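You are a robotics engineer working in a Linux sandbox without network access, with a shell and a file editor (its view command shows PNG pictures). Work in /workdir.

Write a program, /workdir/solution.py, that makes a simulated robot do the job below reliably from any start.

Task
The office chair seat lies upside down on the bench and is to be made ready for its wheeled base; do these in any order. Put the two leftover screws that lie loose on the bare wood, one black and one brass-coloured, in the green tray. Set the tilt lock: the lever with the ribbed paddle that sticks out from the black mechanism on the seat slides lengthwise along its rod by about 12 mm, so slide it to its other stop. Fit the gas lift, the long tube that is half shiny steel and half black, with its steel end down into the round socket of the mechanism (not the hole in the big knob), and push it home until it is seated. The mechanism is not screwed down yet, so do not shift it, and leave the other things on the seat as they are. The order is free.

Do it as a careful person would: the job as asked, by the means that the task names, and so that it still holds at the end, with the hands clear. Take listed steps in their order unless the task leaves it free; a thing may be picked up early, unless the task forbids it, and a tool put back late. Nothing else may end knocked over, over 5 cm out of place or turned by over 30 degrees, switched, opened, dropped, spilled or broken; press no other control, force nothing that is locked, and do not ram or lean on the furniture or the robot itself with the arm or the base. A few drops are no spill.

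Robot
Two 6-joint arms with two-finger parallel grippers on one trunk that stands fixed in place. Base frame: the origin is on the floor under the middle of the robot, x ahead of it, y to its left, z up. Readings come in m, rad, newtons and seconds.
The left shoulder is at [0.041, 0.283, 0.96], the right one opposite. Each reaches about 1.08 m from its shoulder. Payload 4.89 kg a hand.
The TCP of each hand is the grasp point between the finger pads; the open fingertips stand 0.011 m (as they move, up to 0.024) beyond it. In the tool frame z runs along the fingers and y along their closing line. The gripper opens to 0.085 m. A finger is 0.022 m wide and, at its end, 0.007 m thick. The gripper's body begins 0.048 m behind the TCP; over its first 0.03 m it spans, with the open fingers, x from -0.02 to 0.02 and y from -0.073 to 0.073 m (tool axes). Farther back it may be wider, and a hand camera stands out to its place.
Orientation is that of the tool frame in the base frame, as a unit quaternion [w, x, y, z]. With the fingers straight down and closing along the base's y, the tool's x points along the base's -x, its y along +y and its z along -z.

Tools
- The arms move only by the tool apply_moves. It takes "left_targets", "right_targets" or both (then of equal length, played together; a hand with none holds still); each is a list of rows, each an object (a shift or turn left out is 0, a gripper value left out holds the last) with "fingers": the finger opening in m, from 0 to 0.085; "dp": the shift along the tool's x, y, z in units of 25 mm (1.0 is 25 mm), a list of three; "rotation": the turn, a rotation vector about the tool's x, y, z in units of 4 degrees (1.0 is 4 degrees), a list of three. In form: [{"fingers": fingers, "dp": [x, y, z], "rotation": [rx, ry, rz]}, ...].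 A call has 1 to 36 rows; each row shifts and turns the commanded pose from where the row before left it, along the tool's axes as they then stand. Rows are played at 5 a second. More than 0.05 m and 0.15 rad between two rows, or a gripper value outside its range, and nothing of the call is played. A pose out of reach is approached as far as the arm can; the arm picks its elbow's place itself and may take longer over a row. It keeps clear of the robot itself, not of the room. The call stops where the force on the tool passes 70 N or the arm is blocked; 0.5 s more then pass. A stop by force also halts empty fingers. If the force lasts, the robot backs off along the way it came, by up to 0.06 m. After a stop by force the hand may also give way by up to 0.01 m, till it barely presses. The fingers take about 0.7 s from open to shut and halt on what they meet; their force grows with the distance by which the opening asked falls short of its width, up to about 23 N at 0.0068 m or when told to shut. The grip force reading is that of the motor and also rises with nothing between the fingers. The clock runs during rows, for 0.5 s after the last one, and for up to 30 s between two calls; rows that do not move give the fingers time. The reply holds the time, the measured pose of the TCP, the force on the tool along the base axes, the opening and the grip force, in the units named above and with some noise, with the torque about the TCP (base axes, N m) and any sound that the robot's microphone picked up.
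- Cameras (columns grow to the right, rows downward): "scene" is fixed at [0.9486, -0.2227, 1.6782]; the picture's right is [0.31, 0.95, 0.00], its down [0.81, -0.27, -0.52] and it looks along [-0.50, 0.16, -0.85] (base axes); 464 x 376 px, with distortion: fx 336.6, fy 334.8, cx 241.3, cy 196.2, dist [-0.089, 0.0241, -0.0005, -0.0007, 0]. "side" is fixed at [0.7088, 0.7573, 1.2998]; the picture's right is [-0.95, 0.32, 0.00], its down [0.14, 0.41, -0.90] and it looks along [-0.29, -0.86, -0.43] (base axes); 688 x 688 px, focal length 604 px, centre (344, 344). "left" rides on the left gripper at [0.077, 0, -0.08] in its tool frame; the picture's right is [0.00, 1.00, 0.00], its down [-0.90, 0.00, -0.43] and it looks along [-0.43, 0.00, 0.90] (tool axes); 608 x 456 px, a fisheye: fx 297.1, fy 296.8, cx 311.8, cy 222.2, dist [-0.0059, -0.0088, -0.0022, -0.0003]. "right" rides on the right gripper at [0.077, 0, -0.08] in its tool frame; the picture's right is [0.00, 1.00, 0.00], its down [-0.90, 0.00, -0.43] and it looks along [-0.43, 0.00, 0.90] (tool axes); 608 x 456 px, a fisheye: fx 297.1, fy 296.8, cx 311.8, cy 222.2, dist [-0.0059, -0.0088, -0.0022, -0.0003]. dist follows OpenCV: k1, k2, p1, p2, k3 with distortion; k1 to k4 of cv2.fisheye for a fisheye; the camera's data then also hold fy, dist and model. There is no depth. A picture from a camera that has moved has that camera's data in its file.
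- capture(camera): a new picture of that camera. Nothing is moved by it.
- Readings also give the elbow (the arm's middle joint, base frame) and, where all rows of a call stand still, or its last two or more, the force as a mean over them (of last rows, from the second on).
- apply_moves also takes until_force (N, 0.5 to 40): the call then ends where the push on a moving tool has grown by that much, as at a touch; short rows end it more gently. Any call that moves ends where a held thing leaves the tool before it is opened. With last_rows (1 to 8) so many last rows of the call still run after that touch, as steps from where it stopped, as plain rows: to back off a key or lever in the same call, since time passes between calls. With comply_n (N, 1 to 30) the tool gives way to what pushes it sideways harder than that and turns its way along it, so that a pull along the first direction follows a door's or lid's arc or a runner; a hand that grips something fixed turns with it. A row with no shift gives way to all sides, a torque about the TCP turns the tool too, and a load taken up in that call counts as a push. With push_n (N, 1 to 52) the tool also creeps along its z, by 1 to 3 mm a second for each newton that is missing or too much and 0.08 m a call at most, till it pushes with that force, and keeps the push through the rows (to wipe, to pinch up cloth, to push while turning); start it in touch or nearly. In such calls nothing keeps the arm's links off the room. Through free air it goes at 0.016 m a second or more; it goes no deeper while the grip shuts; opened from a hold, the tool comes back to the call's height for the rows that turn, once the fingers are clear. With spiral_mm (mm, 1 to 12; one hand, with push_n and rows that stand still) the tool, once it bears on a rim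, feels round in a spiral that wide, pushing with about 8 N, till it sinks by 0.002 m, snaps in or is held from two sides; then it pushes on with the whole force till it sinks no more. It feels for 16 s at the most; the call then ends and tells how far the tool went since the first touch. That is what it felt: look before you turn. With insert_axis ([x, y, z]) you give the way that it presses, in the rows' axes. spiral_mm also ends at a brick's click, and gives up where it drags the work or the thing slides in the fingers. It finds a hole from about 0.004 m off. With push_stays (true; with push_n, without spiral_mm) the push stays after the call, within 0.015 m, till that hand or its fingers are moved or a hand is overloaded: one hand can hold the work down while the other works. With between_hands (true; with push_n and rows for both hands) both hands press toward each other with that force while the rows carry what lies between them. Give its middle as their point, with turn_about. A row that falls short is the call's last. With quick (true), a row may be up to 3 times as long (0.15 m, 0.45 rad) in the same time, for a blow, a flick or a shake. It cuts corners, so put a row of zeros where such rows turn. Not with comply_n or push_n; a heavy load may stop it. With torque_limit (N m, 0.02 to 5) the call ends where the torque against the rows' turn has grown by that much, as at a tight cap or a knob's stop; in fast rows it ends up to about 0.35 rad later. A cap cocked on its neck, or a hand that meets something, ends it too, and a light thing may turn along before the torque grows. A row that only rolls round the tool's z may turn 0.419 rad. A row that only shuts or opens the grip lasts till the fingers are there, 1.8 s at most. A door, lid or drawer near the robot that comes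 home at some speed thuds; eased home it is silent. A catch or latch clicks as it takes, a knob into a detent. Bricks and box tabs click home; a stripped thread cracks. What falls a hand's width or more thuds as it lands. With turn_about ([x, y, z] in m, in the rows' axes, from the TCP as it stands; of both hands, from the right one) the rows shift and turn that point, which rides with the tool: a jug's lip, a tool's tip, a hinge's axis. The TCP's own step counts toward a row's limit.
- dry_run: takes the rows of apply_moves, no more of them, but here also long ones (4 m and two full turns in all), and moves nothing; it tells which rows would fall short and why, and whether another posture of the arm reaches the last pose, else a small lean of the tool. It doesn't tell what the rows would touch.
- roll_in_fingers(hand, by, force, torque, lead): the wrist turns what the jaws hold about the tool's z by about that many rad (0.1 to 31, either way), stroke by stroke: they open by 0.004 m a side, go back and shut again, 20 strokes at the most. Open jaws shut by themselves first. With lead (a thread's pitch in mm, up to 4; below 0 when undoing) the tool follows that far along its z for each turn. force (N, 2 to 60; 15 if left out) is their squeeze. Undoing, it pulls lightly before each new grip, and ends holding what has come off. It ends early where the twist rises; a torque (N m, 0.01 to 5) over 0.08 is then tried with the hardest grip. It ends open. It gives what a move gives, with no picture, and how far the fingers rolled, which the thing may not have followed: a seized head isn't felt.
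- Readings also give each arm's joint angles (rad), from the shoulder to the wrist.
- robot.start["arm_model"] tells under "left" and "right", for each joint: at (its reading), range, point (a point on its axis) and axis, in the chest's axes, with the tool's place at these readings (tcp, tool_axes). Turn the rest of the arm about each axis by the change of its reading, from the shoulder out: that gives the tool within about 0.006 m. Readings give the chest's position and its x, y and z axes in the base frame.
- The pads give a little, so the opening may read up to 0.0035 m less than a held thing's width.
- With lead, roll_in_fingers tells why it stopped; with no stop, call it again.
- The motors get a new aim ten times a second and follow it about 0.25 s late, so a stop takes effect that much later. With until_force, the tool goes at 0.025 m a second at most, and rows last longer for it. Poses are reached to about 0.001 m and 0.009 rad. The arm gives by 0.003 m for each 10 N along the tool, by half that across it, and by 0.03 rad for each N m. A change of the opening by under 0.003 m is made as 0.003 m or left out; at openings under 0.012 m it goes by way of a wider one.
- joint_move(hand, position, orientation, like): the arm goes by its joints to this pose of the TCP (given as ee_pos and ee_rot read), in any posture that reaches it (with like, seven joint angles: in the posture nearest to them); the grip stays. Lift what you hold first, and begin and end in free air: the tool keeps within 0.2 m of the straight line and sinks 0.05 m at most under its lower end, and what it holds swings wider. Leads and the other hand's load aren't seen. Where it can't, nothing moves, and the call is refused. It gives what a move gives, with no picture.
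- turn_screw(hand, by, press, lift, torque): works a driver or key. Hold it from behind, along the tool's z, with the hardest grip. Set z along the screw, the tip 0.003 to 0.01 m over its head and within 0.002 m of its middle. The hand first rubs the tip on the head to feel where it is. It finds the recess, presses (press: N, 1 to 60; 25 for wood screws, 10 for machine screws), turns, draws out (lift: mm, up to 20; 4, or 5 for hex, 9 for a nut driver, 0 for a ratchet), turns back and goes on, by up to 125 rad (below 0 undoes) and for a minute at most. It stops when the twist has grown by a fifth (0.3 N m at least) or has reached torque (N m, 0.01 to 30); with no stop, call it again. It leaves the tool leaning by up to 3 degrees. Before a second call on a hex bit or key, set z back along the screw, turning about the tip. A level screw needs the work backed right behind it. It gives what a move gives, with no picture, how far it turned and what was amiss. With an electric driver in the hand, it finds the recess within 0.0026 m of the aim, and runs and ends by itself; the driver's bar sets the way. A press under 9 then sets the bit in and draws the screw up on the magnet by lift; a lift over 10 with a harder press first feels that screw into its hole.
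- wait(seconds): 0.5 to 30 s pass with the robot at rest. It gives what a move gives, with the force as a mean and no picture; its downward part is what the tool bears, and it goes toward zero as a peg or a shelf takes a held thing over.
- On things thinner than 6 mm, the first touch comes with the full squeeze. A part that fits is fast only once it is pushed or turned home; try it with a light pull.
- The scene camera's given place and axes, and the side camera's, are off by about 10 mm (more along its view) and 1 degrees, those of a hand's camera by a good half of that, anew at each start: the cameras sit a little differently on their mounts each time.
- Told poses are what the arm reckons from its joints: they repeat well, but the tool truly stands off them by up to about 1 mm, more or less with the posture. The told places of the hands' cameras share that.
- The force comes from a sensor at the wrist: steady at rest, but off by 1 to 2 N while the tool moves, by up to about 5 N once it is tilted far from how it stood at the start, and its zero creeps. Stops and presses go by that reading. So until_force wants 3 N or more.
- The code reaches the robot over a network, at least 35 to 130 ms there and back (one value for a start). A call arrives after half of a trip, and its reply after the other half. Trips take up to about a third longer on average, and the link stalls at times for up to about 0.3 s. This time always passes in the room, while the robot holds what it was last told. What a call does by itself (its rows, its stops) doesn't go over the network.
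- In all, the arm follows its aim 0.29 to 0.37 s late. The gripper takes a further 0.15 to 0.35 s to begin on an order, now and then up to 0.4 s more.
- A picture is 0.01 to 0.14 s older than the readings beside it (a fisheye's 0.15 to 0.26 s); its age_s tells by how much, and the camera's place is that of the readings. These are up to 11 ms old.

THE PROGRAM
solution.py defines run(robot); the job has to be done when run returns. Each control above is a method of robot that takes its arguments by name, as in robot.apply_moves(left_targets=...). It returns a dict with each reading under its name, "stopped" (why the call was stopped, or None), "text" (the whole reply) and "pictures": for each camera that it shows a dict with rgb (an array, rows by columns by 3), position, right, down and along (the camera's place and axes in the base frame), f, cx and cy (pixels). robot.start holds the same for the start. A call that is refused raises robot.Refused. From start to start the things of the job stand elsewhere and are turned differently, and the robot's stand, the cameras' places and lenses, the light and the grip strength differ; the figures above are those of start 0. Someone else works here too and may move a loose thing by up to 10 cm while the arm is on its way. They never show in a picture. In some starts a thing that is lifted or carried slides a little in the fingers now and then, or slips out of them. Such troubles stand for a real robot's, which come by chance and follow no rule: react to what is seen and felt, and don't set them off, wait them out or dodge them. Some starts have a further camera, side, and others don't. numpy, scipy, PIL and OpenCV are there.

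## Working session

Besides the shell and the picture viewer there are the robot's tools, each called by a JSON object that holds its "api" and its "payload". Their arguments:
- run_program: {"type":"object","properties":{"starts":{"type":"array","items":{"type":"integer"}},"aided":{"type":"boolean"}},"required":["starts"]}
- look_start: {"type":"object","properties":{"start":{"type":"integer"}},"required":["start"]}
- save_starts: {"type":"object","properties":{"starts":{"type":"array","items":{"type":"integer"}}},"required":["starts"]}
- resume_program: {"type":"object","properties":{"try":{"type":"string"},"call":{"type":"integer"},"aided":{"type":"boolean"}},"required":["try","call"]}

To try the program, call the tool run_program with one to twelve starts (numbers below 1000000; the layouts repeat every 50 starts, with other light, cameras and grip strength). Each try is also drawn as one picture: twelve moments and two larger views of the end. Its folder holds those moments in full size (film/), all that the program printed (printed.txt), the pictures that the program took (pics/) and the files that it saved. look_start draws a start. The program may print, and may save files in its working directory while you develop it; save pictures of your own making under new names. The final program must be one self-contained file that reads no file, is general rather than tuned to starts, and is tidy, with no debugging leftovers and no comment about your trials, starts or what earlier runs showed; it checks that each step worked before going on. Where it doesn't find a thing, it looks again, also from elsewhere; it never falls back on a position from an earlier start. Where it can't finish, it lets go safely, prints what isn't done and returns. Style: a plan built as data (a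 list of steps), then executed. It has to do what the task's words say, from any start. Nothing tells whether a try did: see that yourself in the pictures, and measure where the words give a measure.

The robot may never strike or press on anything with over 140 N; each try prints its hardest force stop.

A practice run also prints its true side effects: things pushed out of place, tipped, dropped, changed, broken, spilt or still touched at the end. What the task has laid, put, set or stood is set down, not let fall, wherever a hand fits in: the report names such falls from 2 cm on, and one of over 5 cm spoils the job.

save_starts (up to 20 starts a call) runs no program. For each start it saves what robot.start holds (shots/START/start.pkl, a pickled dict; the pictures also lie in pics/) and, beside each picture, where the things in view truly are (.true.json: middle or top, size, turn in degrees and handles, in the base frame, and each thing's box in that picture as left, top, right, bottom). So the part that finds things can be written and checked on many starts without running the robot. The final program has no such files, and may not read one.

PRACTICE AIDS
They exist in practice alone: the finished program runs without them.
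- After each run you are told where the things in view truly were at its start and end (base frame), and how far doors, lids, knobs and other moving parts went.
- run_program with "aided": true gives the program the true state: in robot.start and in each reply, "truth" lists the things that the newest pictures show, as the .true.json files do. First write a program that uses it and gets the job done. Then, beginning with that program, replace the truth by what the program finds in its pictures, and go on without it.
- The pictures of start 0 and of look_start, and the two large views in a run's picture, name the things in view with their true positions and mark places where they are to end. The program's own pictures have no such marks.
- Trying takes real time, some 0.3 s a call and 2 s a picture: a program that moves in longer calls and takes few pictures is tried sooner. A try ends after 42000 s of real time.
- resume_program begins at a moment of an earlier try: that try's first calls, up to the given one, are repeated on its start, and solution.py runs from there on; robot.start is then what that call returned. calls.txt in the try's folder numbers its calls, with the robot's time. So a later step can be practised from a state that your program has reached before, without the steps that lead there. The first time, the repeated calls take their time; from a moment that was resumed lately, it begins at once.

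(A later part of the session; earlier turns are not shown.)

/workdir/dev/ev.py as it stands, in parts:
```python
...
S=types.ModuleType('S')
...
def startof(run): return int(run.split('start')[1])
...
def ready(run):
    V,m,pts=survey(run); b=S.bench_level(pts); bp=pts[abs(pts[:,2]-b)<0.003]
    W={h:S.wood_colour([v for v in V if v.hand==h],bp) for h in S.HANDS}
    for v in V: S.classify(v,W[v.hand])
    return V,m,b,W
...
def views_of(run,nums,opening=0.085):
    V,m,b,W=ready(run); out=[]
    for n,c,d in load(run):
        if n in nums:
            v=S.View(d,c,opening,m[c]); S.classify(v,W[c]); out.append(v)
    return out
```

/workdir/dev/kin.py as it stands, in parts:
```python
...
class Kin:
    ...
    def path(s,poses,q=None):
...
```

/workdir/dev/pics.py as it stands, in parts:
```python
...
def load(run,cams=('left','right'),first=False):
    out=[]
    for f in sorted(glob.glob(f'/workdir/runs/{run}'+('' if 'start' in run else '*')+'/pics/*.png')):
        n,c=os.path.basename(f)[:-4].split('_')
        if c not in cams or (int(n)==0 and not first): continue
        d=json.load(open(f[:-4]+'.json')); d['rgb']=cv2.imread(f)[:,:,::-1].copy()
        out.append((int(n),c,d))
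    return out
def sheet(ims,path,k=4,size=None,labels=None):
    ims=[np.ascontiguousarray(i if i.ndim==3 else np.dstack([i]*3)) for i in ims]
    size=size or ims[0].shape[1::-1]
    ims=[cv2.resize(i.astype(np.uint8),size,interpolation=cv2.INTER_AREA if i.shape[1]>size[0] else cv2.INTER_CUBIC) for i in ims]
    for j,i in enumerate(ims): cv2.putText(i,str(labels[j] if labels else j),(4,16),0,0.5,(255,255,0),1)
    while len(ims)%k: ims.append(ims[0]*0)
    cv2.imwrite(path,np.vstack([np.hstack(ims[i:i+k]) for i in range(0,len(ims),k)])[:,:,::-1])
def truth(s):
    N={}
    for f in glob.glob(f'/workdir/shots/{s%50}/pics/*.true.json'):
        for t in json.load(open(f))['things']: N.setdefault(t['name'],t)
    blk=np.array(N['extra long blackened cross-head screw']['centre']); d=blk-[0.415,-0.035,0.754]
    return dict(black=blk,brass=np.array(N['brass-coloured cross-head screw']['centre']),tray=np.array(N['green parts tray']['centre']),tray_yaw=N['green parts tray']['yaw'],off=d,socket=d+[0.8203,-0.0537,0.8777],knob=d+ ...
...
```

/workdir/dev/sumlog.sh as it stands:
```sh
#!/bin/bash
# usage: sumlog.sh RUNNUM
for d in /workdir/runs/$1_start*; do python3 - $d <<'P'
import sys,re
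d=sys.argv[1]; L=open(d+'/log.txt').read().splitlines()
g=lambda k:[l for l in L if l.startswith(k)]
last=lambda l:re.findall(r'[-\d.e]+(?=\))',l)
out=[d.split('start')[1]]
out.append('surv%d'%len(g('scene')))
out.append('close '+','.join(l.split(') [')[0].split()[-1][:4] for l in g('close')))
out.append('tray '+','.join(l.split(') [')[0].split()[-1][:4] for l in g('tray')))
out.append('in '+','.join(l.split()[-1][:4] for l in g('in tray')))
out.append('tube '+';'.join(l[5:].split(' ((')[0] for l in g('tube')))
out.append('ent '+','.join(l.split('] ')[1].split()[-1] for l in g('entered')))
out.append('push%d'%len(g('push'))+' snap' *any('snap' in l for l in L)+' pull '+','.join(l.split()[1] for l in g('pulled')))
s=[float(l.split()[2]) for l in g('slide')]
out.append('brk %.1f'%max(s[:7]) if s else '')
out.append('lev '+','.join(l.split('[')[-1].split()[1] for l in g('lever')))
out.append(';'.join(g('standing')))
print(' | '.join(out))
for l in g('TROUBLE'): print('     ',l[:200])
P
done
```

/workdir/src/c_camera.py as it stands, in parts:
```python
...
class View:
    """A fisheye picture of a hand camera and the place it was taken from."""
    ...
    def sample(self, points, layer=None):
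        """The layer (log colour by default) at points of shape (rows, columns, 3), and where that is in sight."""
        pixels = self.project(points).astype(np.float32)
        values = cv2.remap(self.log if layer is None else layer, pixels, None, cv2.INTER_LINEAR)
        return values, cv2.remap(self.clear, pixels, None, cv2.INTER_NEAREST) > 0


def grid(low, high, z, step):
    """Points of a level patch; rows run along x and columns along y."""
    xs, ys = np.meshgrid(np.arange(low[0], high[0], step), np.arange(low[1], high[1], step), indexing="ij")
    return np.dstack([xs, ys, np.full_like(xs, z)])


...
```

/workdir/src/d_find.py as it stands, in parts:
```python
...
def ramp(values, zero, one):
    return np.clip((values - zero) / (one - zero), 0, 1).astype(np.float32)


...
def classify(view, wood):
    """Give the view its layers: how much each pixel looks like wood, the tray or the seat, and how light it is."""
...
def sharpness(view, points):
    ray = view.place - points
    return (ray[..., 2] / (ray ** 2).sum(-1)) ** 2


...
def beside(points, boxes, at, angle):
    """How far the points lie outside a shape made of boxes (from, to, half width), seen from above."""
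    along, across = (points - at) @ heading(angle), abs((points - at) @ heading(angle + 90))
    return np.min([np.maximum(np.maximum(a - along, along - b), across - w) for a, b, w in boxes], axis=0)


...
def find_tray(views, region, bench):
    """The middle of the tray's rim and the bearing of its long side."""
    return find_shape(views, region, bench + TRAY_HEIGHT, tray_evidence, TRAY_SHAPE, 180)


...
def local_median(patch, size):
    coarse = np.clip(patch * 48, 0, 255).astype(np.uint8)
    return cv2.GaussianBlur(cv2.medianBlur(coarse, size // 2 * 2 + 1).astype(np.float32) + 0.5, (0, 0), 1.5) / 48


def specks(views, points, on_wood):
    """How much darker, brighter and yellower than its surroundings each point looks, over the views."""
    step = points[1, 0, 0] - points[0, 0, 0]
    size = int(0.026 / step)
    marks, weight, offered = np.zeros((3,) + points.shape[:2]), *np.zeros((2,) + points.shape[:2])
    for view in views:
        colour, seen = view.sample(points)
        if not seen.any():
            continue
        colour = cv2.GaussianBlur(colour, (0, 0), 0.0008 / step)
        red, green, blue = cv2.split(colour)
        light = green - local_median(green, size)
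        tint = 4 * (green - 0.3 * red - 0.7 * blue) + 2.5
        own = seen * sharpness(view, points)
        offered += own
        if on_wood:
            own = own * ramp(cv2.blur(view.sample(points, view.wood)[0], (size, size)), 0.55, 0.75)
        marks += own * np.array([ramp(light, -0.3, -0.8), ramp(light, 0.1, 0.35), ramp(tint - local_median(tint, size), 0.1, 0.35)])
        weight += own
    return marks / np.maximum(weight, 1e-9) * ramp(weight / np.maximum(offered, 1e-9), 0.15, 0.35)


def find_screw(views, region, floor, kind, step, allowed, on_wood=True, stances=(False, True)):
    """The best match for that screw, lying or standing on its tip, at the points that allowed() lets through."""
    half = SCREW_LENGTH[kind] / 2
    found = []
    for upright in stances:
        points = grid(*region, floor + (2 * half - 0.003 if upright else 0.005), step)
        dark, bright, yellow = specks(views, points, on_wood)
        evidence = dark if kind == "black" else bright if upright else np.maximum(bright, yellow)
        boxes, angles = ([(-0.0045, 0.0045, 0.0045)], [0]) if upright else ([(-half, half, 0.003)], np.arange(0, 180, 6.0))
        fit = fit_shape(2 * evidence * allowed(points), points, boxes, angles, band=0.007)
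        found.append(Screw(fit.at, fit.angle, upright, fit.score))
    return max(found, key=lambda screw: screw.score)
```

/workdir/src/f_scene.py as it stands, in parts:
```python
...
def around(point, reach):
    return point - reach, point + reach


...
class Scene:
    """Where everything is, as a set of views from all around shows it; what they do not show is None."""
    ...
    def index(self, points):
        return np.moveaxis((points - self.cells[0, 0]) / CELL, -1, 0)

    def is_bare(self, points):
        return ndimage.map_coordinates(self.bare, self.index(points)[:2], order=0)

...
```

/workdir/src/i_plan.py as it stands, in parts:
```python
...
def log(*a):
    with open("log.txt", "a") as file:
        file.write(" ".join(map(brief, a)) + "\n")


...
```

```bash
cd /workdir && for s in 1 5 6; do echo == $s; grep -n "in tray\|TROUBLE\|^scene\|^close" runs/026_start$s/log.txt | cut -c1-300; ls runs/026_start$s/pics | grep png | tr '\n' ' '; echo; done
```

```text
== 1
1:scene 0.7497 ([0.2845 -0.118 0.7747] 166.6 0.8536) ([0.54 0.2645 0.7747] 0.8 0.7772) ([0.82 -0.0545 0.8777] -5 0.9962) {black:([0.416 -0.0345 0.7547] 18 False 0.7852) brass:([0.434 0.138 0.7757] 0 True 0.7035)}
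3:close black right 18 0 ([0.4152 -0.0353 0.7547] 18 False 0.8566) [-0.8 -0.8 0]
8:in tray black ([0.2835 -0.119 0.7747] 166.6 0.9396) ([0.2642 -0.1124 0.7567] 60 False 0.8724)
10:close brass right 0 0 ([0.4339 0.1386 0.7757] 0 True 0.7856) [-0.1 0.6 0]
14:in tray brass ([0.2825 -0.1185 0.7747] 166.6 0.7459) ([0.3332 -0.0958 0.7567] 174 False 0.3122)
15:TROUBLE the brass screw is not to be seen in the tray None
16:scene 0.7496 ([0.2845 -0.1195 0.7746] 166.6 0.8261) ([0.54 0.2645 0.7746] 0.8 0.7896) ([0.82 -0.0545 0.8776] -5 0.9953) {black:None brass:None}
18:in tray brass ([0.2835 -0.119 0.7746] 166.6 0.751) ([0.309 -0.1236 0.7566] 168 False 0.5455)
000_left.png 000_right.png 000_scene.png 000_side.png 002_left.png 003_right.png 006_left.png 007_right.png 009_left.png 010_right.png 013_left.png 014_right.png 017_left.png 018_right.png 020_left.png 021_right.png 027_right.png 041_right.png 048_right.png 051_right.png 055_right.png 065_right.png 072_right.png 075_right.png 078_left.png 079_right.png 082_left.png 083_right.png 085_left.png 086_right.png 089_left.png 090_right.png 092_left.png 093_right.png 096_left.png 097_right.png 101_right.png 103_right.png 107_left.png 109_left.png 123_right.png 125_right.png 152_right.png 188_right.png 193_right.png 195_right.png 
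== 5
1:scene 0.75 ([0.3285 -0.026 0.775] 3.4 0.8067) ([0.591 0.2645 0.775] 0.8 0.7545) ([0.8695 -0.0545 0.878] -5 0.9902) {black:([0.4655 -0.0345 0.755] 18 False 0.7202) brass:([0.5255 -0.051 0.776] 0 True 0.7577)}
3:close black right 18 0 ([0.4654 -0.0346 0.755] 18 False 0.7986) [-0.1 -0.1 0]
8:in tray black ([0.3275 -0.027 0.775] 4.2 0.9469) ([0.3502 -0.0246 0.757] 18 False 0.833)
10:close brass right 0 -15 ([0.5247 -0.0525 0.776] 0 True 0.8052) [-0.8 -1.5 0]
12:TROUBLE the right hand did not get to [ 0.317 -0.029  0.826] None
13:scene 0.7497 ([0.33 -0.0275 0.7747] 3.4 0.7824) ([0.591 0.2645 0.7747] 0.8 0.7659) ([0.8695 -0.0545 0.8777] -5 0.9936) {black:None brass:([0.506 -0.051 0.7547] 174 False 0.5433)}
15:in tray brass ([0.3265 -0.0255 0.7747] 4.2 0.9389) ([0.3737 -0.0483 0.7777] 0 True 0.3651)
16:close brass right -6 -15 ([0.5059 -0.0525 0.7547] 0 False 0.8707) [-0.1 -1.5 0]
21:in tray brass ([0.328 -0.027 0.7747] 4.2 0.9378) ([0.3122 -0.0288 0.7567] 0 False 0.4968)
000_left.png 000_right.png 000_scene.png 000_side.png 002_left.png 003_right.png 006_left.png 007_right.png 009_left.png 010_right.png 013_left.png 014_right.png 017_left.png 018_right.png 020_left.png 021_right.png 027_right.png 041_right.png 048_right.png 051_right.png 055_right.png 070_left.png 071_right.png 074_left.png 075_right.png 077_left.png 078_right.png 081_left.png 082_right.png 084_left.png 085_right.png 088_left.png 089_right.png 093_right.png 095_right.png 099_right.png 112_right.png 119_right.png 121_right.png 125_left.png 127_left.png 140_right.png 143_right.png 177_right.png 208_right.png 213_right.png 215_right.png 
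== 6
1:scene 0.7491 ([0.419 -0.0715 0.7741] 4.2 0.8483) ([0.591 0.3165 0.7741] 0.8 0.7407) ([0.8695 -0.002 0.8771] -6 0.9918) {black:([0.4655 0.017 0.7541] 18 False 0.6805) brass:([0.3155 0.1745 0.7751] 0 True 0.6584)}
3:close black right 18 0 ([0.4654 0.0148 0.7541] 18 False 0.8382) [-0.1 -2.2 0]
8:in tray black ([0.418 -0.0725 0.7741] 3.4 0.933) ([0.4407 -0.0701 0.7561] 18 False 0.8477)
10:close brass left 0 0 ([0.3161 0.1737 0.7751] 0 True 0.7826) [0.6 -0.8 0]
15:in tray brass ([0.4175 -0.0715 0.7741] 3.4 0.9287) ([0.3821 -0.0642 0.7561] 156 False 0.6578)
000_left.png 000_right.png 000_scene.png 000_side.png 002_left.png 003_right.png 006_left.png 007_right.png 009_left.png 010_right.png 013_left.png 014_right.png 017_left.png 018_right.png 020_left.png 021_right.png 027_right.png 041_right.png 048_right.png 051_right.png 056_left.png 067_left.png 070_left.png 078_left.png 080_left.png 083_left.png 085_left.png 100_right.png 102_right.png 126_right.png 158_right.png 163_right.png 165_right.png 
```

```bash
cd /workdir && cat > /tmp/a.py <<'E'
from ev import *
ims=[];lab=[]
for run,nums in (('026_start1',(72,75)),('026_start1',(101,103)),('026_start5',(119,121)),('026_start6',(70,78))):
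    for n,c,d in load(run):
        if n in nums:
            ims.append(d['rgb'][100:340,150:470]);lab.append(f'{run} {n}')
sheet(ims,'/workdir/v/a.png',2,(640,480),lab) if 0 else sheet(ims,'/workdir/v/a.png',4,(480,360),lab)
E
dev/py /tmp/a.py
```

```text
(no output)
```

View /workdir/v/a.png

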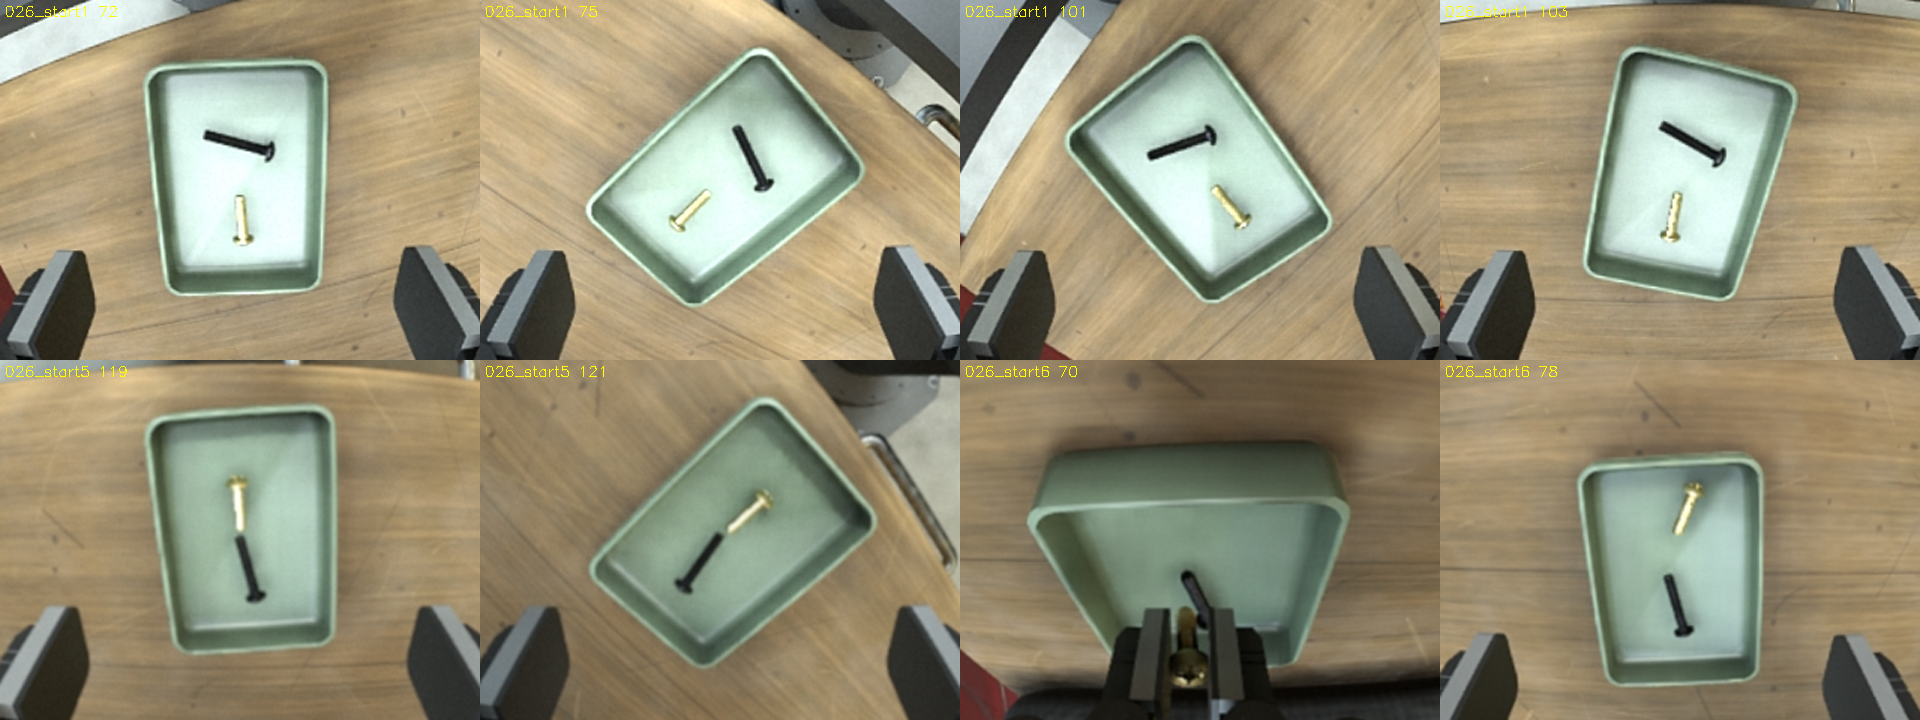

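```bash
cd /workdir && cat > dev/intray.py <<'E'
from ev import *
import re
def tray_views(run):
    """pairs of capture numbers that look into the tray, found from camera geometry"""
    P=load(run); out=[]
    for (n0,c0,d0),(n1,c1,d1) in zip(P,P[1:]):
        if c0==c1 and 0<n1-n0<=3:
            z=[np.array(d['position'])[2] for d in (d0,d1)]; al=[np.array(d['along'])[2] for d in (d0,d1)]
            if all(abs(a+0.865)<0.02 for a in al) and all(abs(v-0.966)<0.01 for v in z): out.append((n0,n1))
    return out
if __name__=='__main__':
  for run in sorted(os.path.basename(r) for p in sys.argv[1:] for r in glob.glob(f'/workdir/runs/{p}*')):
    V,m,b,W=ready(run)
    L=[l for l in open(f'/workdir/runs/{run}/log.txt') if l.startswith('in tray')]
    for pair,l in zip(tray_views(run),L):
        vs=[]
        for n,c,d in load(run):
            if n in pair:
                v=S.View(d,c,0.085,m[c]); S.classify(v,W[c]); vs.append(v)
        at=np.array([float(x) for x in l.split('[')[1].split(']')[0].split()])
        tray=S.find_tray(vs,S.around(at,0.2),b)
        o=[]
        for kind in ('black','brass'):
          for st in (False,True):
            s=S.find_screw(vs,S.around(tray.at,0.09),b+0.002,kind,0.0007,lambda p:S.beside(p,S.TRAY_SHAPE,tray.at,tray.angle)<-0.005,on_wood=False,stances=[st])
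            o.append(f'{kind[:3]}{"^" if st else "-"} {s.score:.2f}')
        print(run,pair,l.split()[2],*o)
E
python3 - <<'E'
import re
p='/workdir/src/d_find.py'; s=open(p).read()
s=s.replace("tint = 4 * (green - 0.3 * red - 0.7 * blue) + 2.5","tint = 4 * (green - 0.3 * red - 0.7 * blue) + 2.5 if on_wood else 1.5 * (red - 0.5 * green - 0.5 * blue) + 2.5")
s=s.replace("evidence = dark if kind == \"black\" else bright if upright else np.maximum(bright, yellow)","evidence = dark if kind == \"black\" else yellow if not on_wood else bright if upright else np.maximum(bright, yellow)")
open(p,'w').write(s)
E
ls runs | tail -20; dev/py - <<'E'
from ev import *
for n,c,d in load('026_start1'):
    if n in (72,75): print(d['position'],d['along'])
E
```

```text
023_start0
023_start11
023_start16
023_start28
023_start29
023_start3
023_start8
024_start0
025_start11
025_start29
025_start3
025_start9
026_start1
026_start10
026_start2
026_start4
026_start5
026_start6
026_start7
026_start8
[0.1995, -0.0965, 0.986] [0.3335, -0.0861, -0.9388]
[0.2103, -0.1686, 0.9853] [0.2913, 0.1915, -0.9373]
```

```bash
cd /workdir && sed -i 's/abs(a+0.865)<0.02/abs(a+0.938)<0.015/; s/abs(v-0.966)<0.01/abs(v-0.985)<0.008/' dev/intray.py && time dev/py dev/intray.py 025 026
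```

```text
025_start11 (48, 51) black bla- 0.86 bla^ 0.35 bra- 0.00 bra^ 0.00
025_start11 (72, 75) brass bla- 0.86 bla^ 0.30 bra- 0.77 bra^ 0.40
025_start29 (49, 51) black bla- 0.86 bla^ 0.39 bra- 0.01 bra^ 0.01
025_start29 (75, 77) brass bla- 0.83 bla^ 0.28 bra- 0.78 bra^ 0.51
025_start3 (48, 51) black bla- 0.89 bla^ 0.31 bra- 0.01 bra^ 0.02
025_start3 (73, 76) brass bla- 0.84 bla^ 0.29 bra- 0.77 bra^ 0.38
025_start9 (48, 51) black bla- 0.89 bla^ 0.29 bra- 0.01 bra^ 0.01
025_start9 (72, 75) brass bla- 0.89 bla^ 0.32 bra- 0.76 bra^ 0.42
026_start1 (48, 51) black bla- 0.87 bla^ 0.30 bra- 0.00 bra^ 0.00
026_start1 (72, 75) brass bla- 0.87 bla^ 0.33 bra- 0.50 bra^ 0.31
026_start1 (101, 103) brass bla- 0.89 bla^ 0.52 bra- 0.70 bra^ 0.45
026_start10 (48, 51) black bla- 0.89 bla^ 0.29 bra- 0.01 bra^ 0.01
026_start10 (72, 75) brass bla- 0.90 bla^ 0.31 bra- 0.83 bra^ 0.39
026_start2 (48, 51) black bla- 0.86 bla^ 0.28 bra- 0.00 bra^ 0.00
026_start2 (73, 76) brass bla- 0.87 bla^ 0.31 bra- 0.72 bra^ 0.42
026_start4 (68, 71) black bla- 0.03 bla^ 0.24 bra- 0.00 bra^ 0.00
026_start4 (96, 98) black bla- 0.88 bla^ 0.33 bra- 0.00 bra^ 0.00
026_start4 (118, 121) brass bla- 0.86 bla^ 0.31 bra- 0.84 bra^ 0.43
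026_start5 (48, 51) black bla- 0.83 bla^ 0.38 bra- 0.00 bra^ 0.00
026_start5 (93, 95) brass bla- 0.84 bla^ 0.38 bra- 0.00 bra^ 0.01
026_start5 (119, 121) brass bla- 0.82 bla^ 0.31 bra- 0.50 bra^ 0.45
026_start6 (48, 51) black bla- 0.85 bla^ 0.42 bra- 0.00 bra^ 0.01
026_start6 (78, 80) brass bla- 0.86 bla^ 0.30 bra- 0.79 bra^ 0.47
026_start7 (49, 51) black bla- 0.86 bla^ 0.30 bra- 0.01 bra^ 0.01
026_start7 (72, 75) brass bla- 0.86 bla^ 0.29 bra- 0.77 bra^ 0.34
026_start8 (48, 51) black bla- 0.88 bla^ 0.31 bra- 0.00 bra^ 0.00
026_start8 (72, 75) brass bla- 0.88 bla^ 0.33 bra- 0.78 bra^ 0.43
real	0m51.854s
user	1m3.153s
sys	0m1.714s
```

```bash
cd /workdir && cat > /tmp/a.py <<'E'
from ev import *
ims=[]
for run,nums,at in (('026_start1',(72,75),(0.2825,-0.1185,0.7747)),('026_start5',(119,121),(0.328,-0.027,0.7747))):
    vs=views_of(run,nums); at=np.array(at)
    pts=S.grid(at-0.07,at+0.07,0.757,0.0007)
    for v in vs:
        ims.append(v.sample(pts,v.rgb)[0])
        ims.append(np.dstack(S.specks([v],pts,False))*255)
    ims.append(np.dstack(S.specks(vs,pts,False))*255)
sheet(ims,'/workdir/v/a.png',5,(380,380))
E
dev/py /tmp/a.py
```

```text
(no output)
```

View /workdir/v/a.png

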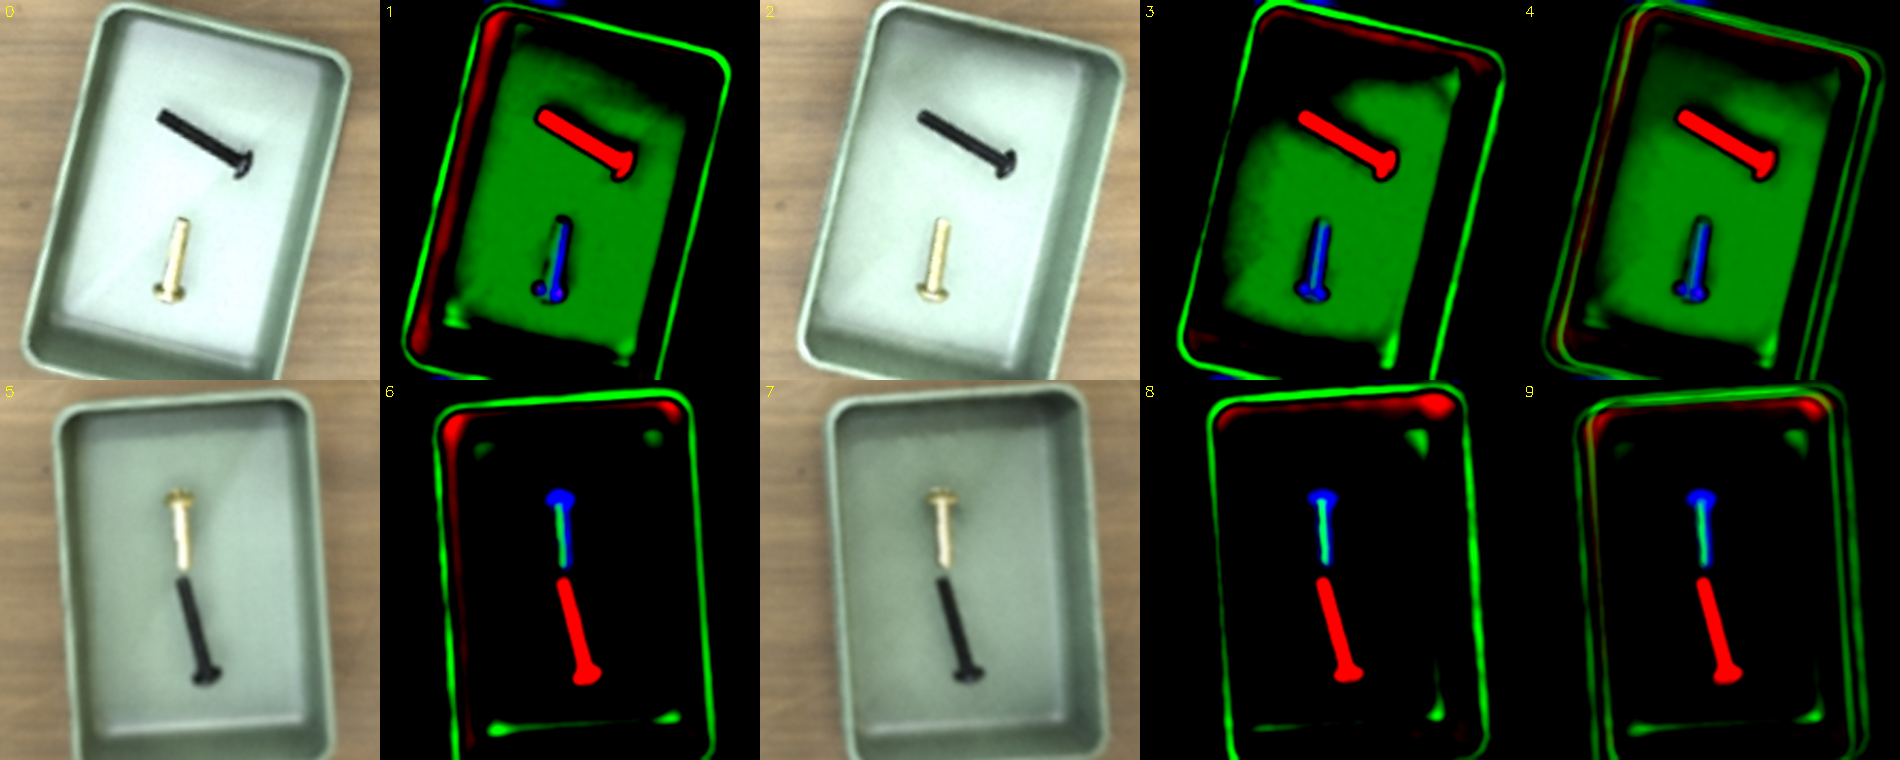

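```bash
cd /workdir && python3 - <<'E'
p='/workdir/src/d_find.py'; s=open(p).read()
s=s.replace("patch * 48","patch * 45").replace("1.5) / 48","1.5) / 45")
s=s.replace("tint = 4 * (green - 0.3 * red - 0.7 * blue) + 2.5 if on_wood else 1.5 * (red - 0.5 * green - 0.5 * blue) + 2.5","tint = 2.5 + (4 * (green - 0.3 * red - 0.7 * blue) if on_wood else 3 * (red - 0.5 * green - 0.5 * blue))")
open(p,'w').write(s)
E
dev/py dev/intray.py 025 026 | awk '{print $1,$4,$6,$10}' | column -c 160
cat > /tmp/a.py <<'E'
from ev import *
P=load('026_start8')
nums=[n for n,c,d in P]; print(nums)
V,m,b,W=ready('026_start8')
# second / third survey
idx=[i for i in range(len(P)-11) if all(P[i+k][1]==('left','right')[k%2] for k in range(12))]
print(idx)
ims=[]
i=idx[-1]
vs=views_of('026_start8',nums[i:i+12]); at=np.array([0.203,-0.0575,0.7856])
pts=S.grid(at-0.07,at+0.07,at[2],0.0015)
for v in vs:
    im,seen=v.sample(pts,v.rgb); ims.append(im*seen[...,None])
ims.append(np.dstack(S.specks(vs,pts,True))*255)
sheet(ims,'/workdir/v/a.png',5,(300,300))
E
dev/py /tmp/a.py
```

```text
[2, 3, 6, 7, 9, 10, 13, 14, 17, 18, 20, 21, 27, 41, 48, 51, 55, 65, 72, 75, 79, 81, 95, 96, 99, 100, 102, 103, 106, 107, 109, 110, 113, 114, 118, 120, 134, 135, 137, 138, 140, 141, 144, 145, 147, 148, 150, 151, 155, 157, 170, 172, 196, 227, 232, 234]
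[0, 22, 36]bash: column: command not found
```

View /workdir/v/a.png

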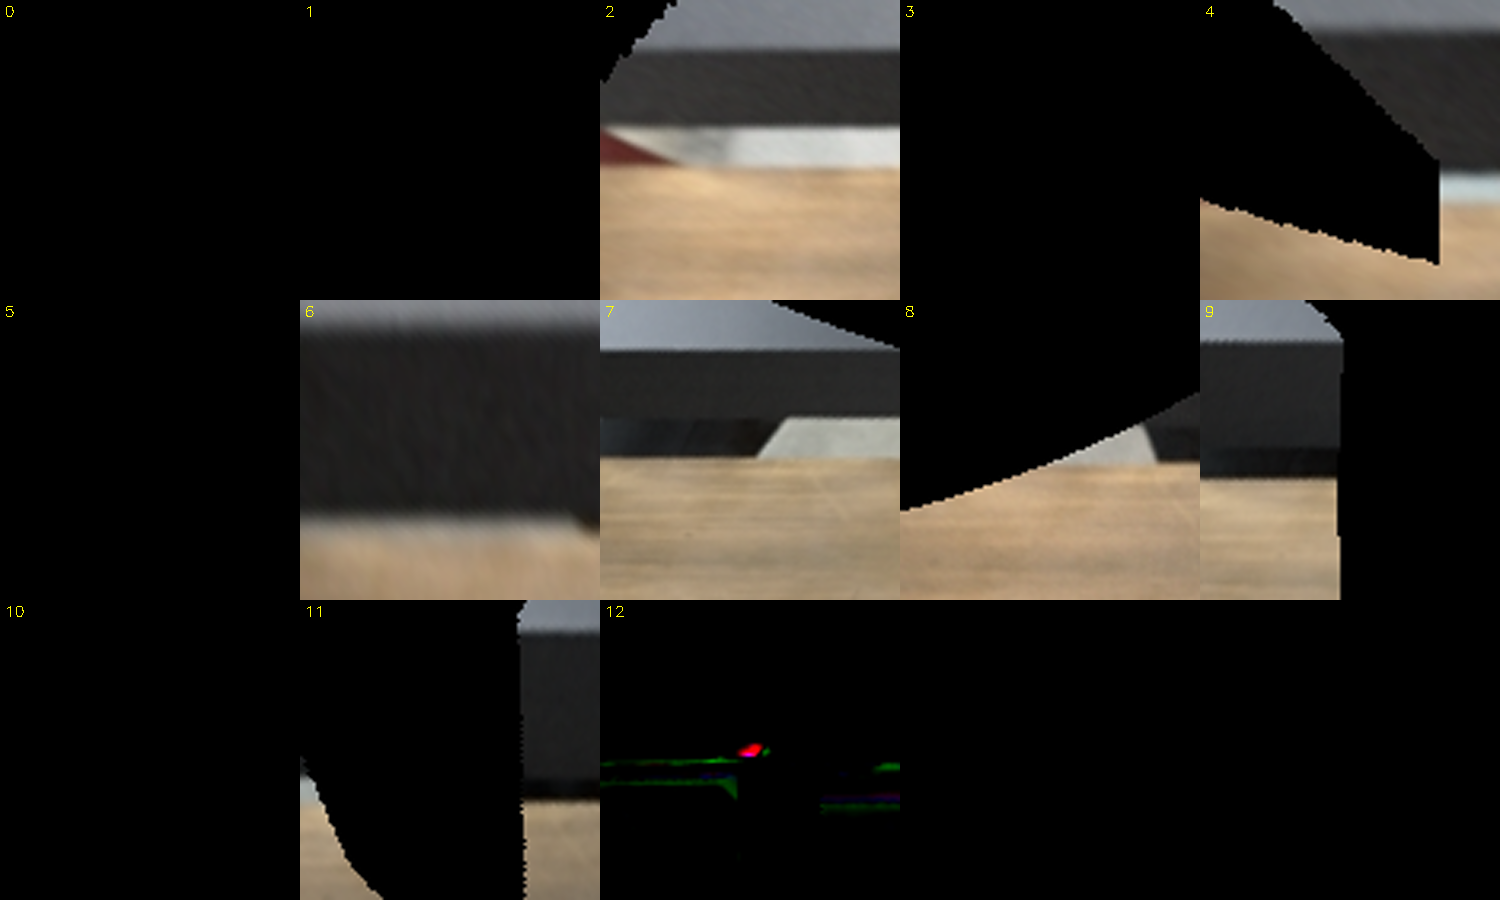

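```bash
cd /workdir && python3 - <<'E'
p='/workdir/src/d_find.py'; s=open(p).read()
old=s[s.index("def specks"):s.index("def find_screw")]
new='''def specks(views, points, on_wood):
    """How much darker, brighter and yellower than its surroundings each point looks, over the views."""
    step = points[1, 0, 0] - points[0, 0, 0]
    size = int(0.026 / step)
    marks = np.zeros((3,) + points.shape[:2])
    weight, offered, witnesses = np.zeros_like(marks)
    for view in views:
        colour, seen = view.sample(points)
        if not seen.any():
            continue
        red, green, blue = cv2.split(cv2.GaussianBlur(colour, (0, 0), 0.0008 / step))
        tint = 2.5 + (4 * (green - 0.3 * red - 0.7 * blue) if on_wood else 3 * (red - 0.5 * green - 0.5 * blue))
        light, tint = green - local_median(green, size), tint - local_median(tint, size)
        usable = seen * (ramp(cv2.blur(view.sample(points, view.wood)[0], (size, size)), 0.55, 0.75) if on_wood else 1)
        sharp = sharpness(view, points)
        marks += usable * sharp * np.array([ramp(light, -0.3, -0.8), ramp(light, 0.1, 0.35), ramp(tint, 0.1, 0.35)])
        weight += usable * sharp
        offered += seen * sharp
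        witnesses += usable
    trust = ramp(weight / np.maximum(offered, 1e-9), 0.15, 0.35) * ramp(witnesses, 0, min(len(views), 3))
    return marks / np.maximum(weight, 1e-9) * trust


'''
s=s.replace(old,new)
open(p,'w').write(s)
E
cat > dev/rivals.py <<'E'
from ev import *
from concurrent.futures import ProcessPoolExecutor
def surveys(run):
    P=load(run); out=[]; i=0
    while i<=len(P)-12:
        if all(P[i+k][1]==('left','right')[k%2] for k in range(12)): out.append([p[0] for p in P[i:i+12]]); i+=12
        else: i+=1
    return out
def one(run):
    out=[]
    V,m,b,W=ready(run)
    for k,nums in enumerate(surveys(run)):
        vs=views_of(run,nums); sc=S.Scene(vs,b)
        region=sc.cells[sc.bare].min(axis=0),sc.cells[sc.bare].max(axis=0)
        o=[]
        for kind in ('black','brass'):
            s=S.find_screw(vs,region,b,kind,0.0015,sc.is_bare)
            al=lambda p: sc.is_bare(p)*(np.linalg.norm((p-s.at)[...,:2],axis=-1)>0.035)
            r=[S.find_screw(vs,region,b,kind,0.0015,al,stances=[st]) for st in (False,True)]
            o.append(f'{kind} {s.score:.2f}{"^" if s.upright else "-"} at {s.at[0]:.3f} {s.at[1]:.3f} rivals {r[0].score:.2f} {r[1].score:.2f}^')
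        out.append(f'{run} {k} '+' | '.join(o))
    return out
if __name__=='__main__':
    runs=sorted(os.path.basename(r) for p in sys.argv[1:] for r in glob.glob(f'/workdir/runs/{p}*'))
    with ProcessPoolExecutor(4) as ex:
        for o in ex.map(one,runs): print('\n'.join(o),flush=True)
E
nproc; dev/py dev/intray.py 025 026 | awk '{printf "%s %s %s %s | ", $1,$4,$6,$10} NR%3==0{print ""}'; time dev/py dev/rivals.py 023 025 026
```

```text
2
025_start11 black 0.86 0.01 | 025_start11 brass 0.86 0.88 | 025_start29 black 0.86 0.09 | 
025_start29 brass 0.83 0.87 | 025_start3 black 0.89 0.06 | 025_start3 brass 0.84 0.87 | 
025_start9 black 0.89 0.10 | 025_start9 brass 0.89 0.89 | 026_start1 black 0.87 0.01 | 
026_start1 brass 0.90 0.85 | 026_start1 brass 0.91 0.88 | 026_start10 black 0.89 0.08 | 
026_start10 brass 0.90 0.89 | 026_start2 black 0.86 0.03 | 026_start2 brass 0.87 0.89 | 
026_start4 black 0.03 0.00 | 026_start4 black 0.88 0.00 | 026_start4 brass 0.87 0.89 | 
026_start5 black 0.83 0.05 | 026_start5 brass 0.84 0.01 | 026_start5 brass 0.82 0.85 | 
026_start6 black 0.85 0.06 | 026_start6 brass 0.86 0.87 | 026_start7 black 0.86 0.08 | 
026_start7 brass 0.87 0.89 | 026_start8 black 0.88 0.02 | 026_start8 brass 0.88 0.89 | 
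023_start0 0 black 0.76- at 0.416 -0.034 rivals 0.04 0.25^ | brass 0.63^ at 0.223 0.032 rivals 0.10 0.19^
023_start11 0 black 0.73- at 0.466 -0.084 rivals 0.08 0.17^ | brass 0.81^ at 0.433 -0.120 rivals 0.11 0.20^
023_start16 0 black 0.72- at 0.466 -0.033 rivals 0.08 0.21^ | brass 0.68^ at 0.526 -0.165 rivals 0.14 0.21^
023_start28 0 black 0.76- at 0.515 -0.084 rivals 0.15 0.21^ | brass 0.69^ at 0.387 -0.144 rivals 0.17 0.14^
023_start29 0 black 0.69- at 0.516 -0.034 rivals 0.10 0.18^ | brass 0.82^ at 0.591 0.308 rivals 0.11 0.16^
023_start3 0 black 0.77- at 0.515 -0.084 rivals 0.12 0.18^ | brass 0.82^ at 0.609 0.169 rivals 0.12 0.14^
023_start8 0 black 0.74- at 0.415 -0.084 rivals 0.09 0.26^ | brass 0.73^ at 0.340 0.144 rivals 0.11 0.20^
025_start11 0 black 0.73- at 0.466 -0.084 rivals 0.07 0.17^ | brass 0.81^ at 0.433 -0.120 rivals 0.11 0.20^
025_start29 0 black 0.70- at 0.515 -0.036 rivals 0.10 0.17^ | brass 0.81^ at 0.591 0.309 rivals 0.13 0.19^
025_start3 0 black 0.76- at 0.515 -0.084 rivals 0.12 0.19^ | brass 0.82^ at 0.609 0.169 rivals 0.13 0.14^
025_start9 0 black 0.71- at 0.415 -0.035 rivals 0.13 0.30^ | brass 0.75^ at 0.479 -0.015 rivals 0.21 0.18^
026_start1 0 black 0.79- at 0.416 -0.034 rivals 0.06 0.21^ | brass 0.70^ at 0.434 0.138 rivals 0.10 0.21^
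026_start1 1 black 0.24^ at 0.206 0.176 rivals 0.06 0.18^ | brass 0.22^ at 0.365 0.299 rivals 0.10 0.20^
026_start10 0 black 0.75- at 0.464 -0.085 rivals 0.06 0.27^ | brass 0.72^ at 0.319 0.137 rivals 0.11 0.16^
026_start2 0 black 0.73- at 0.515 -0.034 rivals 0.05 0.15^ | brass 0.80^ at 0.539 0.224 rivals 0.12 0.18^
026_start4 0 black 0.78- at 0.466 -0.034 rivals 0.12 0.17^ | brass 0.72^ at 0.485 0.033 rivals 0.21 0.20^
026_start4 1 black 0.76- at 0.466 -0.036 rivals 0.03 0.18^ | brass 0.69^ at 0.485 0.033 rivals 0.13 0.21^
026_start5 0 black 0.72- at 0.466 -0.034 rivals 0.08 0.21^ | brass 0.76^ at 0.526 -0.051 rivals 0.11 0.24^
026_start5 1 black 0.20^ at 0.251 0.201 rivals 0.03 0.16^ | brass 0.54- at 0.506 -0.051 rivals 0.11 0.24^
026_start6 0 black 0.68- at 0.466 0.017 rivals 0.09 0.22^ | brass 0.66^ at 0.316 0.175 rivals 0.15 0.26^
026_start7 0 black 0.73- at 0.416 -0.034 rivals 0.10 0.22^ | brass 0.61^ at 0.382 0.048 rivals 0.14 0.19^
026_start8 0 black 0.73- at 0.415 -0.084 rivals 0.12 0.26^ | brass 0.70^ at 0.340 0.145 rivals 0.12 0.18^
026_start8 1 black 0.26^ at 0.206 0.177 rivals 0.02 0.22^ | brass 0.19^ at 0.716 0.308 rivals 0.06 0.19^
026_start8 2 black 0.25^ at 0.206 0.201 rivals 0.05 0.24^ | brass 0.17^ at 0.707 0.381 rivals 0.11 0.12^
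real	2m58.637s
user	5m12.256s
sys	0m6.153s
```

```bash
cd /workdir && dev/sumlog.sh 026 | cut -c1-420; cat > /tmp/a.py <<'E'
from ev import *
import re
for r in sorted(glob.glob('/workdir/runs/02[56]*')):
    s=startof(r); t=truth(s); l=open(r+'/log.txt').readline()
    v=[np.array(x.split(),float) for x in re.findall(r'\[([^\]]+)\]',l)]
    print(s,*[np.round((a-t[k])[:2]*1000) for a,k in zip(v,('tray','shoulder','socket','black','brass'))])
E
dev/py /tmp/a.py
```

```text
1 | surv2 | close 0.85,0.78 | tray 0.57,0.53 | in 0.87,0.31,0.54 | tube [2.515 -0.784 -0.4999] [-0.0132 0.0058 0.9999] 0.426 | ent -30.93 | push0 snap pull -14.77 | brk 6.1 | lev -6.577,5.702 | standing [0.0087 0.0175 0.9998] 0.4369
      TROUBLE the brass screw is not to be seen in the tray None
10 | surv1 | close 0.89,0.80 | tray 0.63,0.49 | in 0.89,0.82 | tube [0.8133 -1.363 3.5] [-0.0015 0.0038 1] 0.6425 | ent -28.22 | push0 snap pull -13.9 | brk 6.8 | lev -4.882,7.61 | standing [0.0067 0.0044 1] 0.4727
2 | surv1 | close 0.82,0.84 | tray 0.60,0.72 | in 0.84,0.83 | tube [3.949 0.8305 3.001] [-0.0127 -0.0032 0.9999] 0.4035 | ent -32.35 | push0 snap pull -14.48 | brk 7.0 | lev -6.955,5.387 | standing [0.0107 0.0162 0.9998] 0.423
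4 | surv2 | close 0.87,0.86,0.81 | tray 0.52,0.45 | in 0.25,0.87,0.87 | tube [4.699 -3.797 -3.999] [-0.0177 0.015 0.9997] 0.4512;[0.7705 0.9357 -0.5] [-0.0054 -0.0079 1] 0.4615 | ent -27.87 | push0 snap pull -14.22 | brk 6.5 | lev -6.818,5.783 | standing [0.0021 0.013 0.9999] 0.5047
      TROUBLE the right hand did not get to [ 0.362 -0.216  0.811] None
5 | surv2 | close 0.79,0.80,0.87 | tray 0.66,0.50 | in 0.83,0.36,0.49 | tube [2.175 1.163 3.5] [-0.0063 -0.0017 1] 0.3625 | ent -30.84 | push1 snap pull -13.34 | brk 6.4 | lev -6.677,5.684 | standing [0.0041 0.0146 0.9999] 0.4356
      TROUBLE the right hand did not get to [ 0.317 -0.029  0.826] None
6 | surv1 | close 0.83,0.78 | tray 0.69,0.72,0.67 | in 0.84,0.65 | tube [4.15 -1.473 3] [-0.013 0.0063 0.9999] 0.4562 | ent -30.35 | push0 snap pull -15.52 | brk 7.4 | lev -6.989,5.172 | standing [0.0094 0.017 0.9998] 0.4714
7 | surv1 | close 0.85,0.65 | tray 0.52,0.53 | in 0.86,0.76 | tube [2.396 -0.1664 1.499] [-0.0077 0.0023 1] 0.492 | ent -31.64 | push0 snap pull -14.97 | brk 5.1 | lev -5.868,6.835 | standing [0.0093 0.0198 0.9998] 0.4197
8 | surv3 | close 0.86,0.80 | tray 0.43,0.44 | in 0.87,0.85 | tube [1.924 2.422 4] [-0.0044 -0.0029 1] 0.4298 | ent -29.58 | push0 snap pull -15.59 | brk 6.7 | lev -6.683,6.104 | standing [0.0059 0.0133 0.9999] 0.4373
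      TROUBLE the left hand did not get to [0.562 0.215 0.875] None
      TROUBLE the left hand did not get to [0.55  0.206 0.875] None
11 [3. 1.] [-2. -1.] [-1. -0.] [1. 1.] [-1. -1.]
29 [ 0. -1.] [-1. -2.] [-1. -1.] [-1. -1.] [-1.  0.]
3 [1. 1.] [-2. -1.] [-1. -0.] [-1.  1.] [-1.  0.]
9 [2. 0.] [-1. -2.] [-0.  1.] [-1.  0.] [-1. -1.]
1 [2. 0.] [-2. -2.] [-0. -1.] [1. 1.] [ 0. -1.]
10 [0. 1.] [-2. -1.] [-1. -0.] [-1. -1.] [-1. -1.]
2 [2. 1.] [-1. -2.] [-1. -1.] [-1.  1.] [ 0. -1.]
4 [2. 1.] [-1. -2.] [-1. -1.] [1. 1.] [-1. -1.]
5 [ 2. -1.] [-1. -2.] [-1. -1.] [1. 1.] [-1.  0.]
6 [ 1. -1.] [-1.  1.] [-1.  2.] [1. 2.] [-1.  2.]
7 [ 2. -0.] [-2. -2.] [-0. -1.] [1. 1.] [-1.  0.]
8 [2. 2.] [-2. -1.] [-0. -0.] [-1.  1.] [1. 1.]
```

```bash
cd /workdir && grep -h "^tray" runs/02[56]*/log.txt | cut -c1-140; grep -n "tray" runs/026_start6/log.txt | cut -c1-160
```

```text
tray ([0.281 -0.283 0.7747] 81.6 0.5364) [-5 -1 0] release [0.2891 -0.2614 0.7785] 30 -1 4
tray ([0.283 -0.2825 0.7747] 81.6 0.3217) [0.5 0.5 0] release [0.2903 -0.3028 0.7858] -0 -0.866 4
tray ([0.498 -0.2205 0.7737] 158.4 0.5095) [-1 0.5 0] release [0.4801 -0.2144 0.7781] 15 -1 4
tray ([0.5 -0.219 0.7737] 159.2 0.7408) [0.5 3 0] release [0.516 -0.2381 0.7886] -105 -0.9659 4
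tray ([0.393 -0.143 0.7753] 91.8 0.6612) [-3.5 -1 0] release [0.3966 -0.1221 0.779] 15 -1 4
tray ([0.396 -0.1425 0.7753] 91.8 0.5472) [0.5 0.5 0] release [0.4073 -0.1636 0.7859] -0 -0.866 4
tray ([0.2715 -0.047 0.775] 139.2 0.6267) [-3.5 -2 0] release [0.2597 -0.0329 0.7788] 60 -1 4
tray ([0.2735 -0.0455 0.775] 139.2 0.6315) [0.5 0.5 0] release [0.2961 -0.0536 0.7892] 30 -0.9659 4
tray ([0.2825 -0.1215 0.7747] 166.8 0.5726) [-2 -3.5 0] release [0.2653 -0.1134 0.7785] 60 -1 4
tray ([0.284 -0.1185 0.7747] 166.6 0.5366) [0.5 0.5 0] release [0.3141 -0.1255 0.7857] -15 -0.866 4
tray ([0.2995 -0.2605 0.7746] 124.2 0.6348) [-3.5 -3.5 0] release [0.2918 -0.2401 0.7783] 30 -1 4
tray ([0.3025 -0.2585 0.7746] 124.2 0.494) [0.5 0.5 0] release [0.3227 -0.2724 0.7867] 15 -0.866 4
tray ([0.3315 -0.119 0.7761] 105.8 0.608) [-5 -1 0] release [0.3314 -0.0985 0.7792] 15 -1 4
tray ([0.3345 -0.1145 0.7761] 105.8 0.7212) [1.5 4.5 0] release [0.3352 -0.1274 0.7875] -75 -0.866 4
tray ([0.353 -0.234 0.7752] 72.6 0.528) [-3.5 0.5 0] release [0.3616 -0.2163 0.7783] 15 -1 4
tray ([0.355 -0.235 0.7752] 72.6 0.4567) [0.5 -1 0] release [0.359 -0.2566 0.7862] -15 -0.866 4
tray ([0.3275 -0.0255 0.775] 3.4 0.6642) [-1 0.5 0] release [0.3486 -0.0241 0.7787] 15 -1 4
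tray ([0.3255 -0.027 0.7747] 3.4 0.5025) [-4.5 0.5 0] release [0.3126 -0.028 0.7845] -0 -1 4
tray ([0.418 -0.0725 0.7741] 3.4 0.6907) [-1 -1 0] release [0.4392 -0.0706 0.7785] 15 -1 4
tray ([0.405 -0.072 0.7741] 3.4 0.7238) [-13 0.5 0] release [0.3869 -0.0741 0.7848] -0 -0.866 4
tray ([0.4015 -0.0715 0.7741] 3.4 0.6713) [-3.5 0.5 0] release [0.3739 -0.0736 0.7848] -0 -0.866 4
tray ([0.3155 -0.2045 0.7741] 105 0.5257) [-5 -1 0] release [0.3151 -0.1842 0.7778] 15 -1 4
tray ([0.319 -0.2025 0.7741] 105.8 0.5356) [0.5 2 0] release [0.3357 -0.2212 0.7842] 15 -0.866 4
tray ([0.2985 -0.2735 0.7753] 115 0.4319) [-4.5 -2 0] release [0.2948 -0.2532 0.7787] 15 -1 4
tray ([0.3 -0.272 0.7753] 116.6 0.4443) [0.5 0.5 0] release [0.3185 -0.2876 0.7862] 15 -0.866 4
2:== put the black screw in the tray 24.4
6:tray ([0.418 -0.0725 0.7741] 3.4 0.6907) [-1 -1 0] release [0.4392 -0.0706 0.7785] 15 -1 4
8:in tray black ([0.418 -0.0725 0.7741] 3.4 0.933) ([0.4407 -0.0701 0.7561] 18 False 0.8477)
9:== put the brass screw in the tray 80.2
12:tray ([0.405 -0.072 0.7741] 3.4 0.7238) [-13 0.5 0] release [0.3869 -0.0741 0.7848] -0 -0.866 4
13:tray ([0.4015 -0.0715 0.7741] 3.4 0.6713) [-3.5 0.5 0] release [0.3739 -0.0736 0.7848] -0 -0.866 4
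15:in tray brass ([0.4175 -0.0715 0.7741] 3.4 0.9287) ([0.3821 -0.0642 0.7561] 156 False 0.6578)
```

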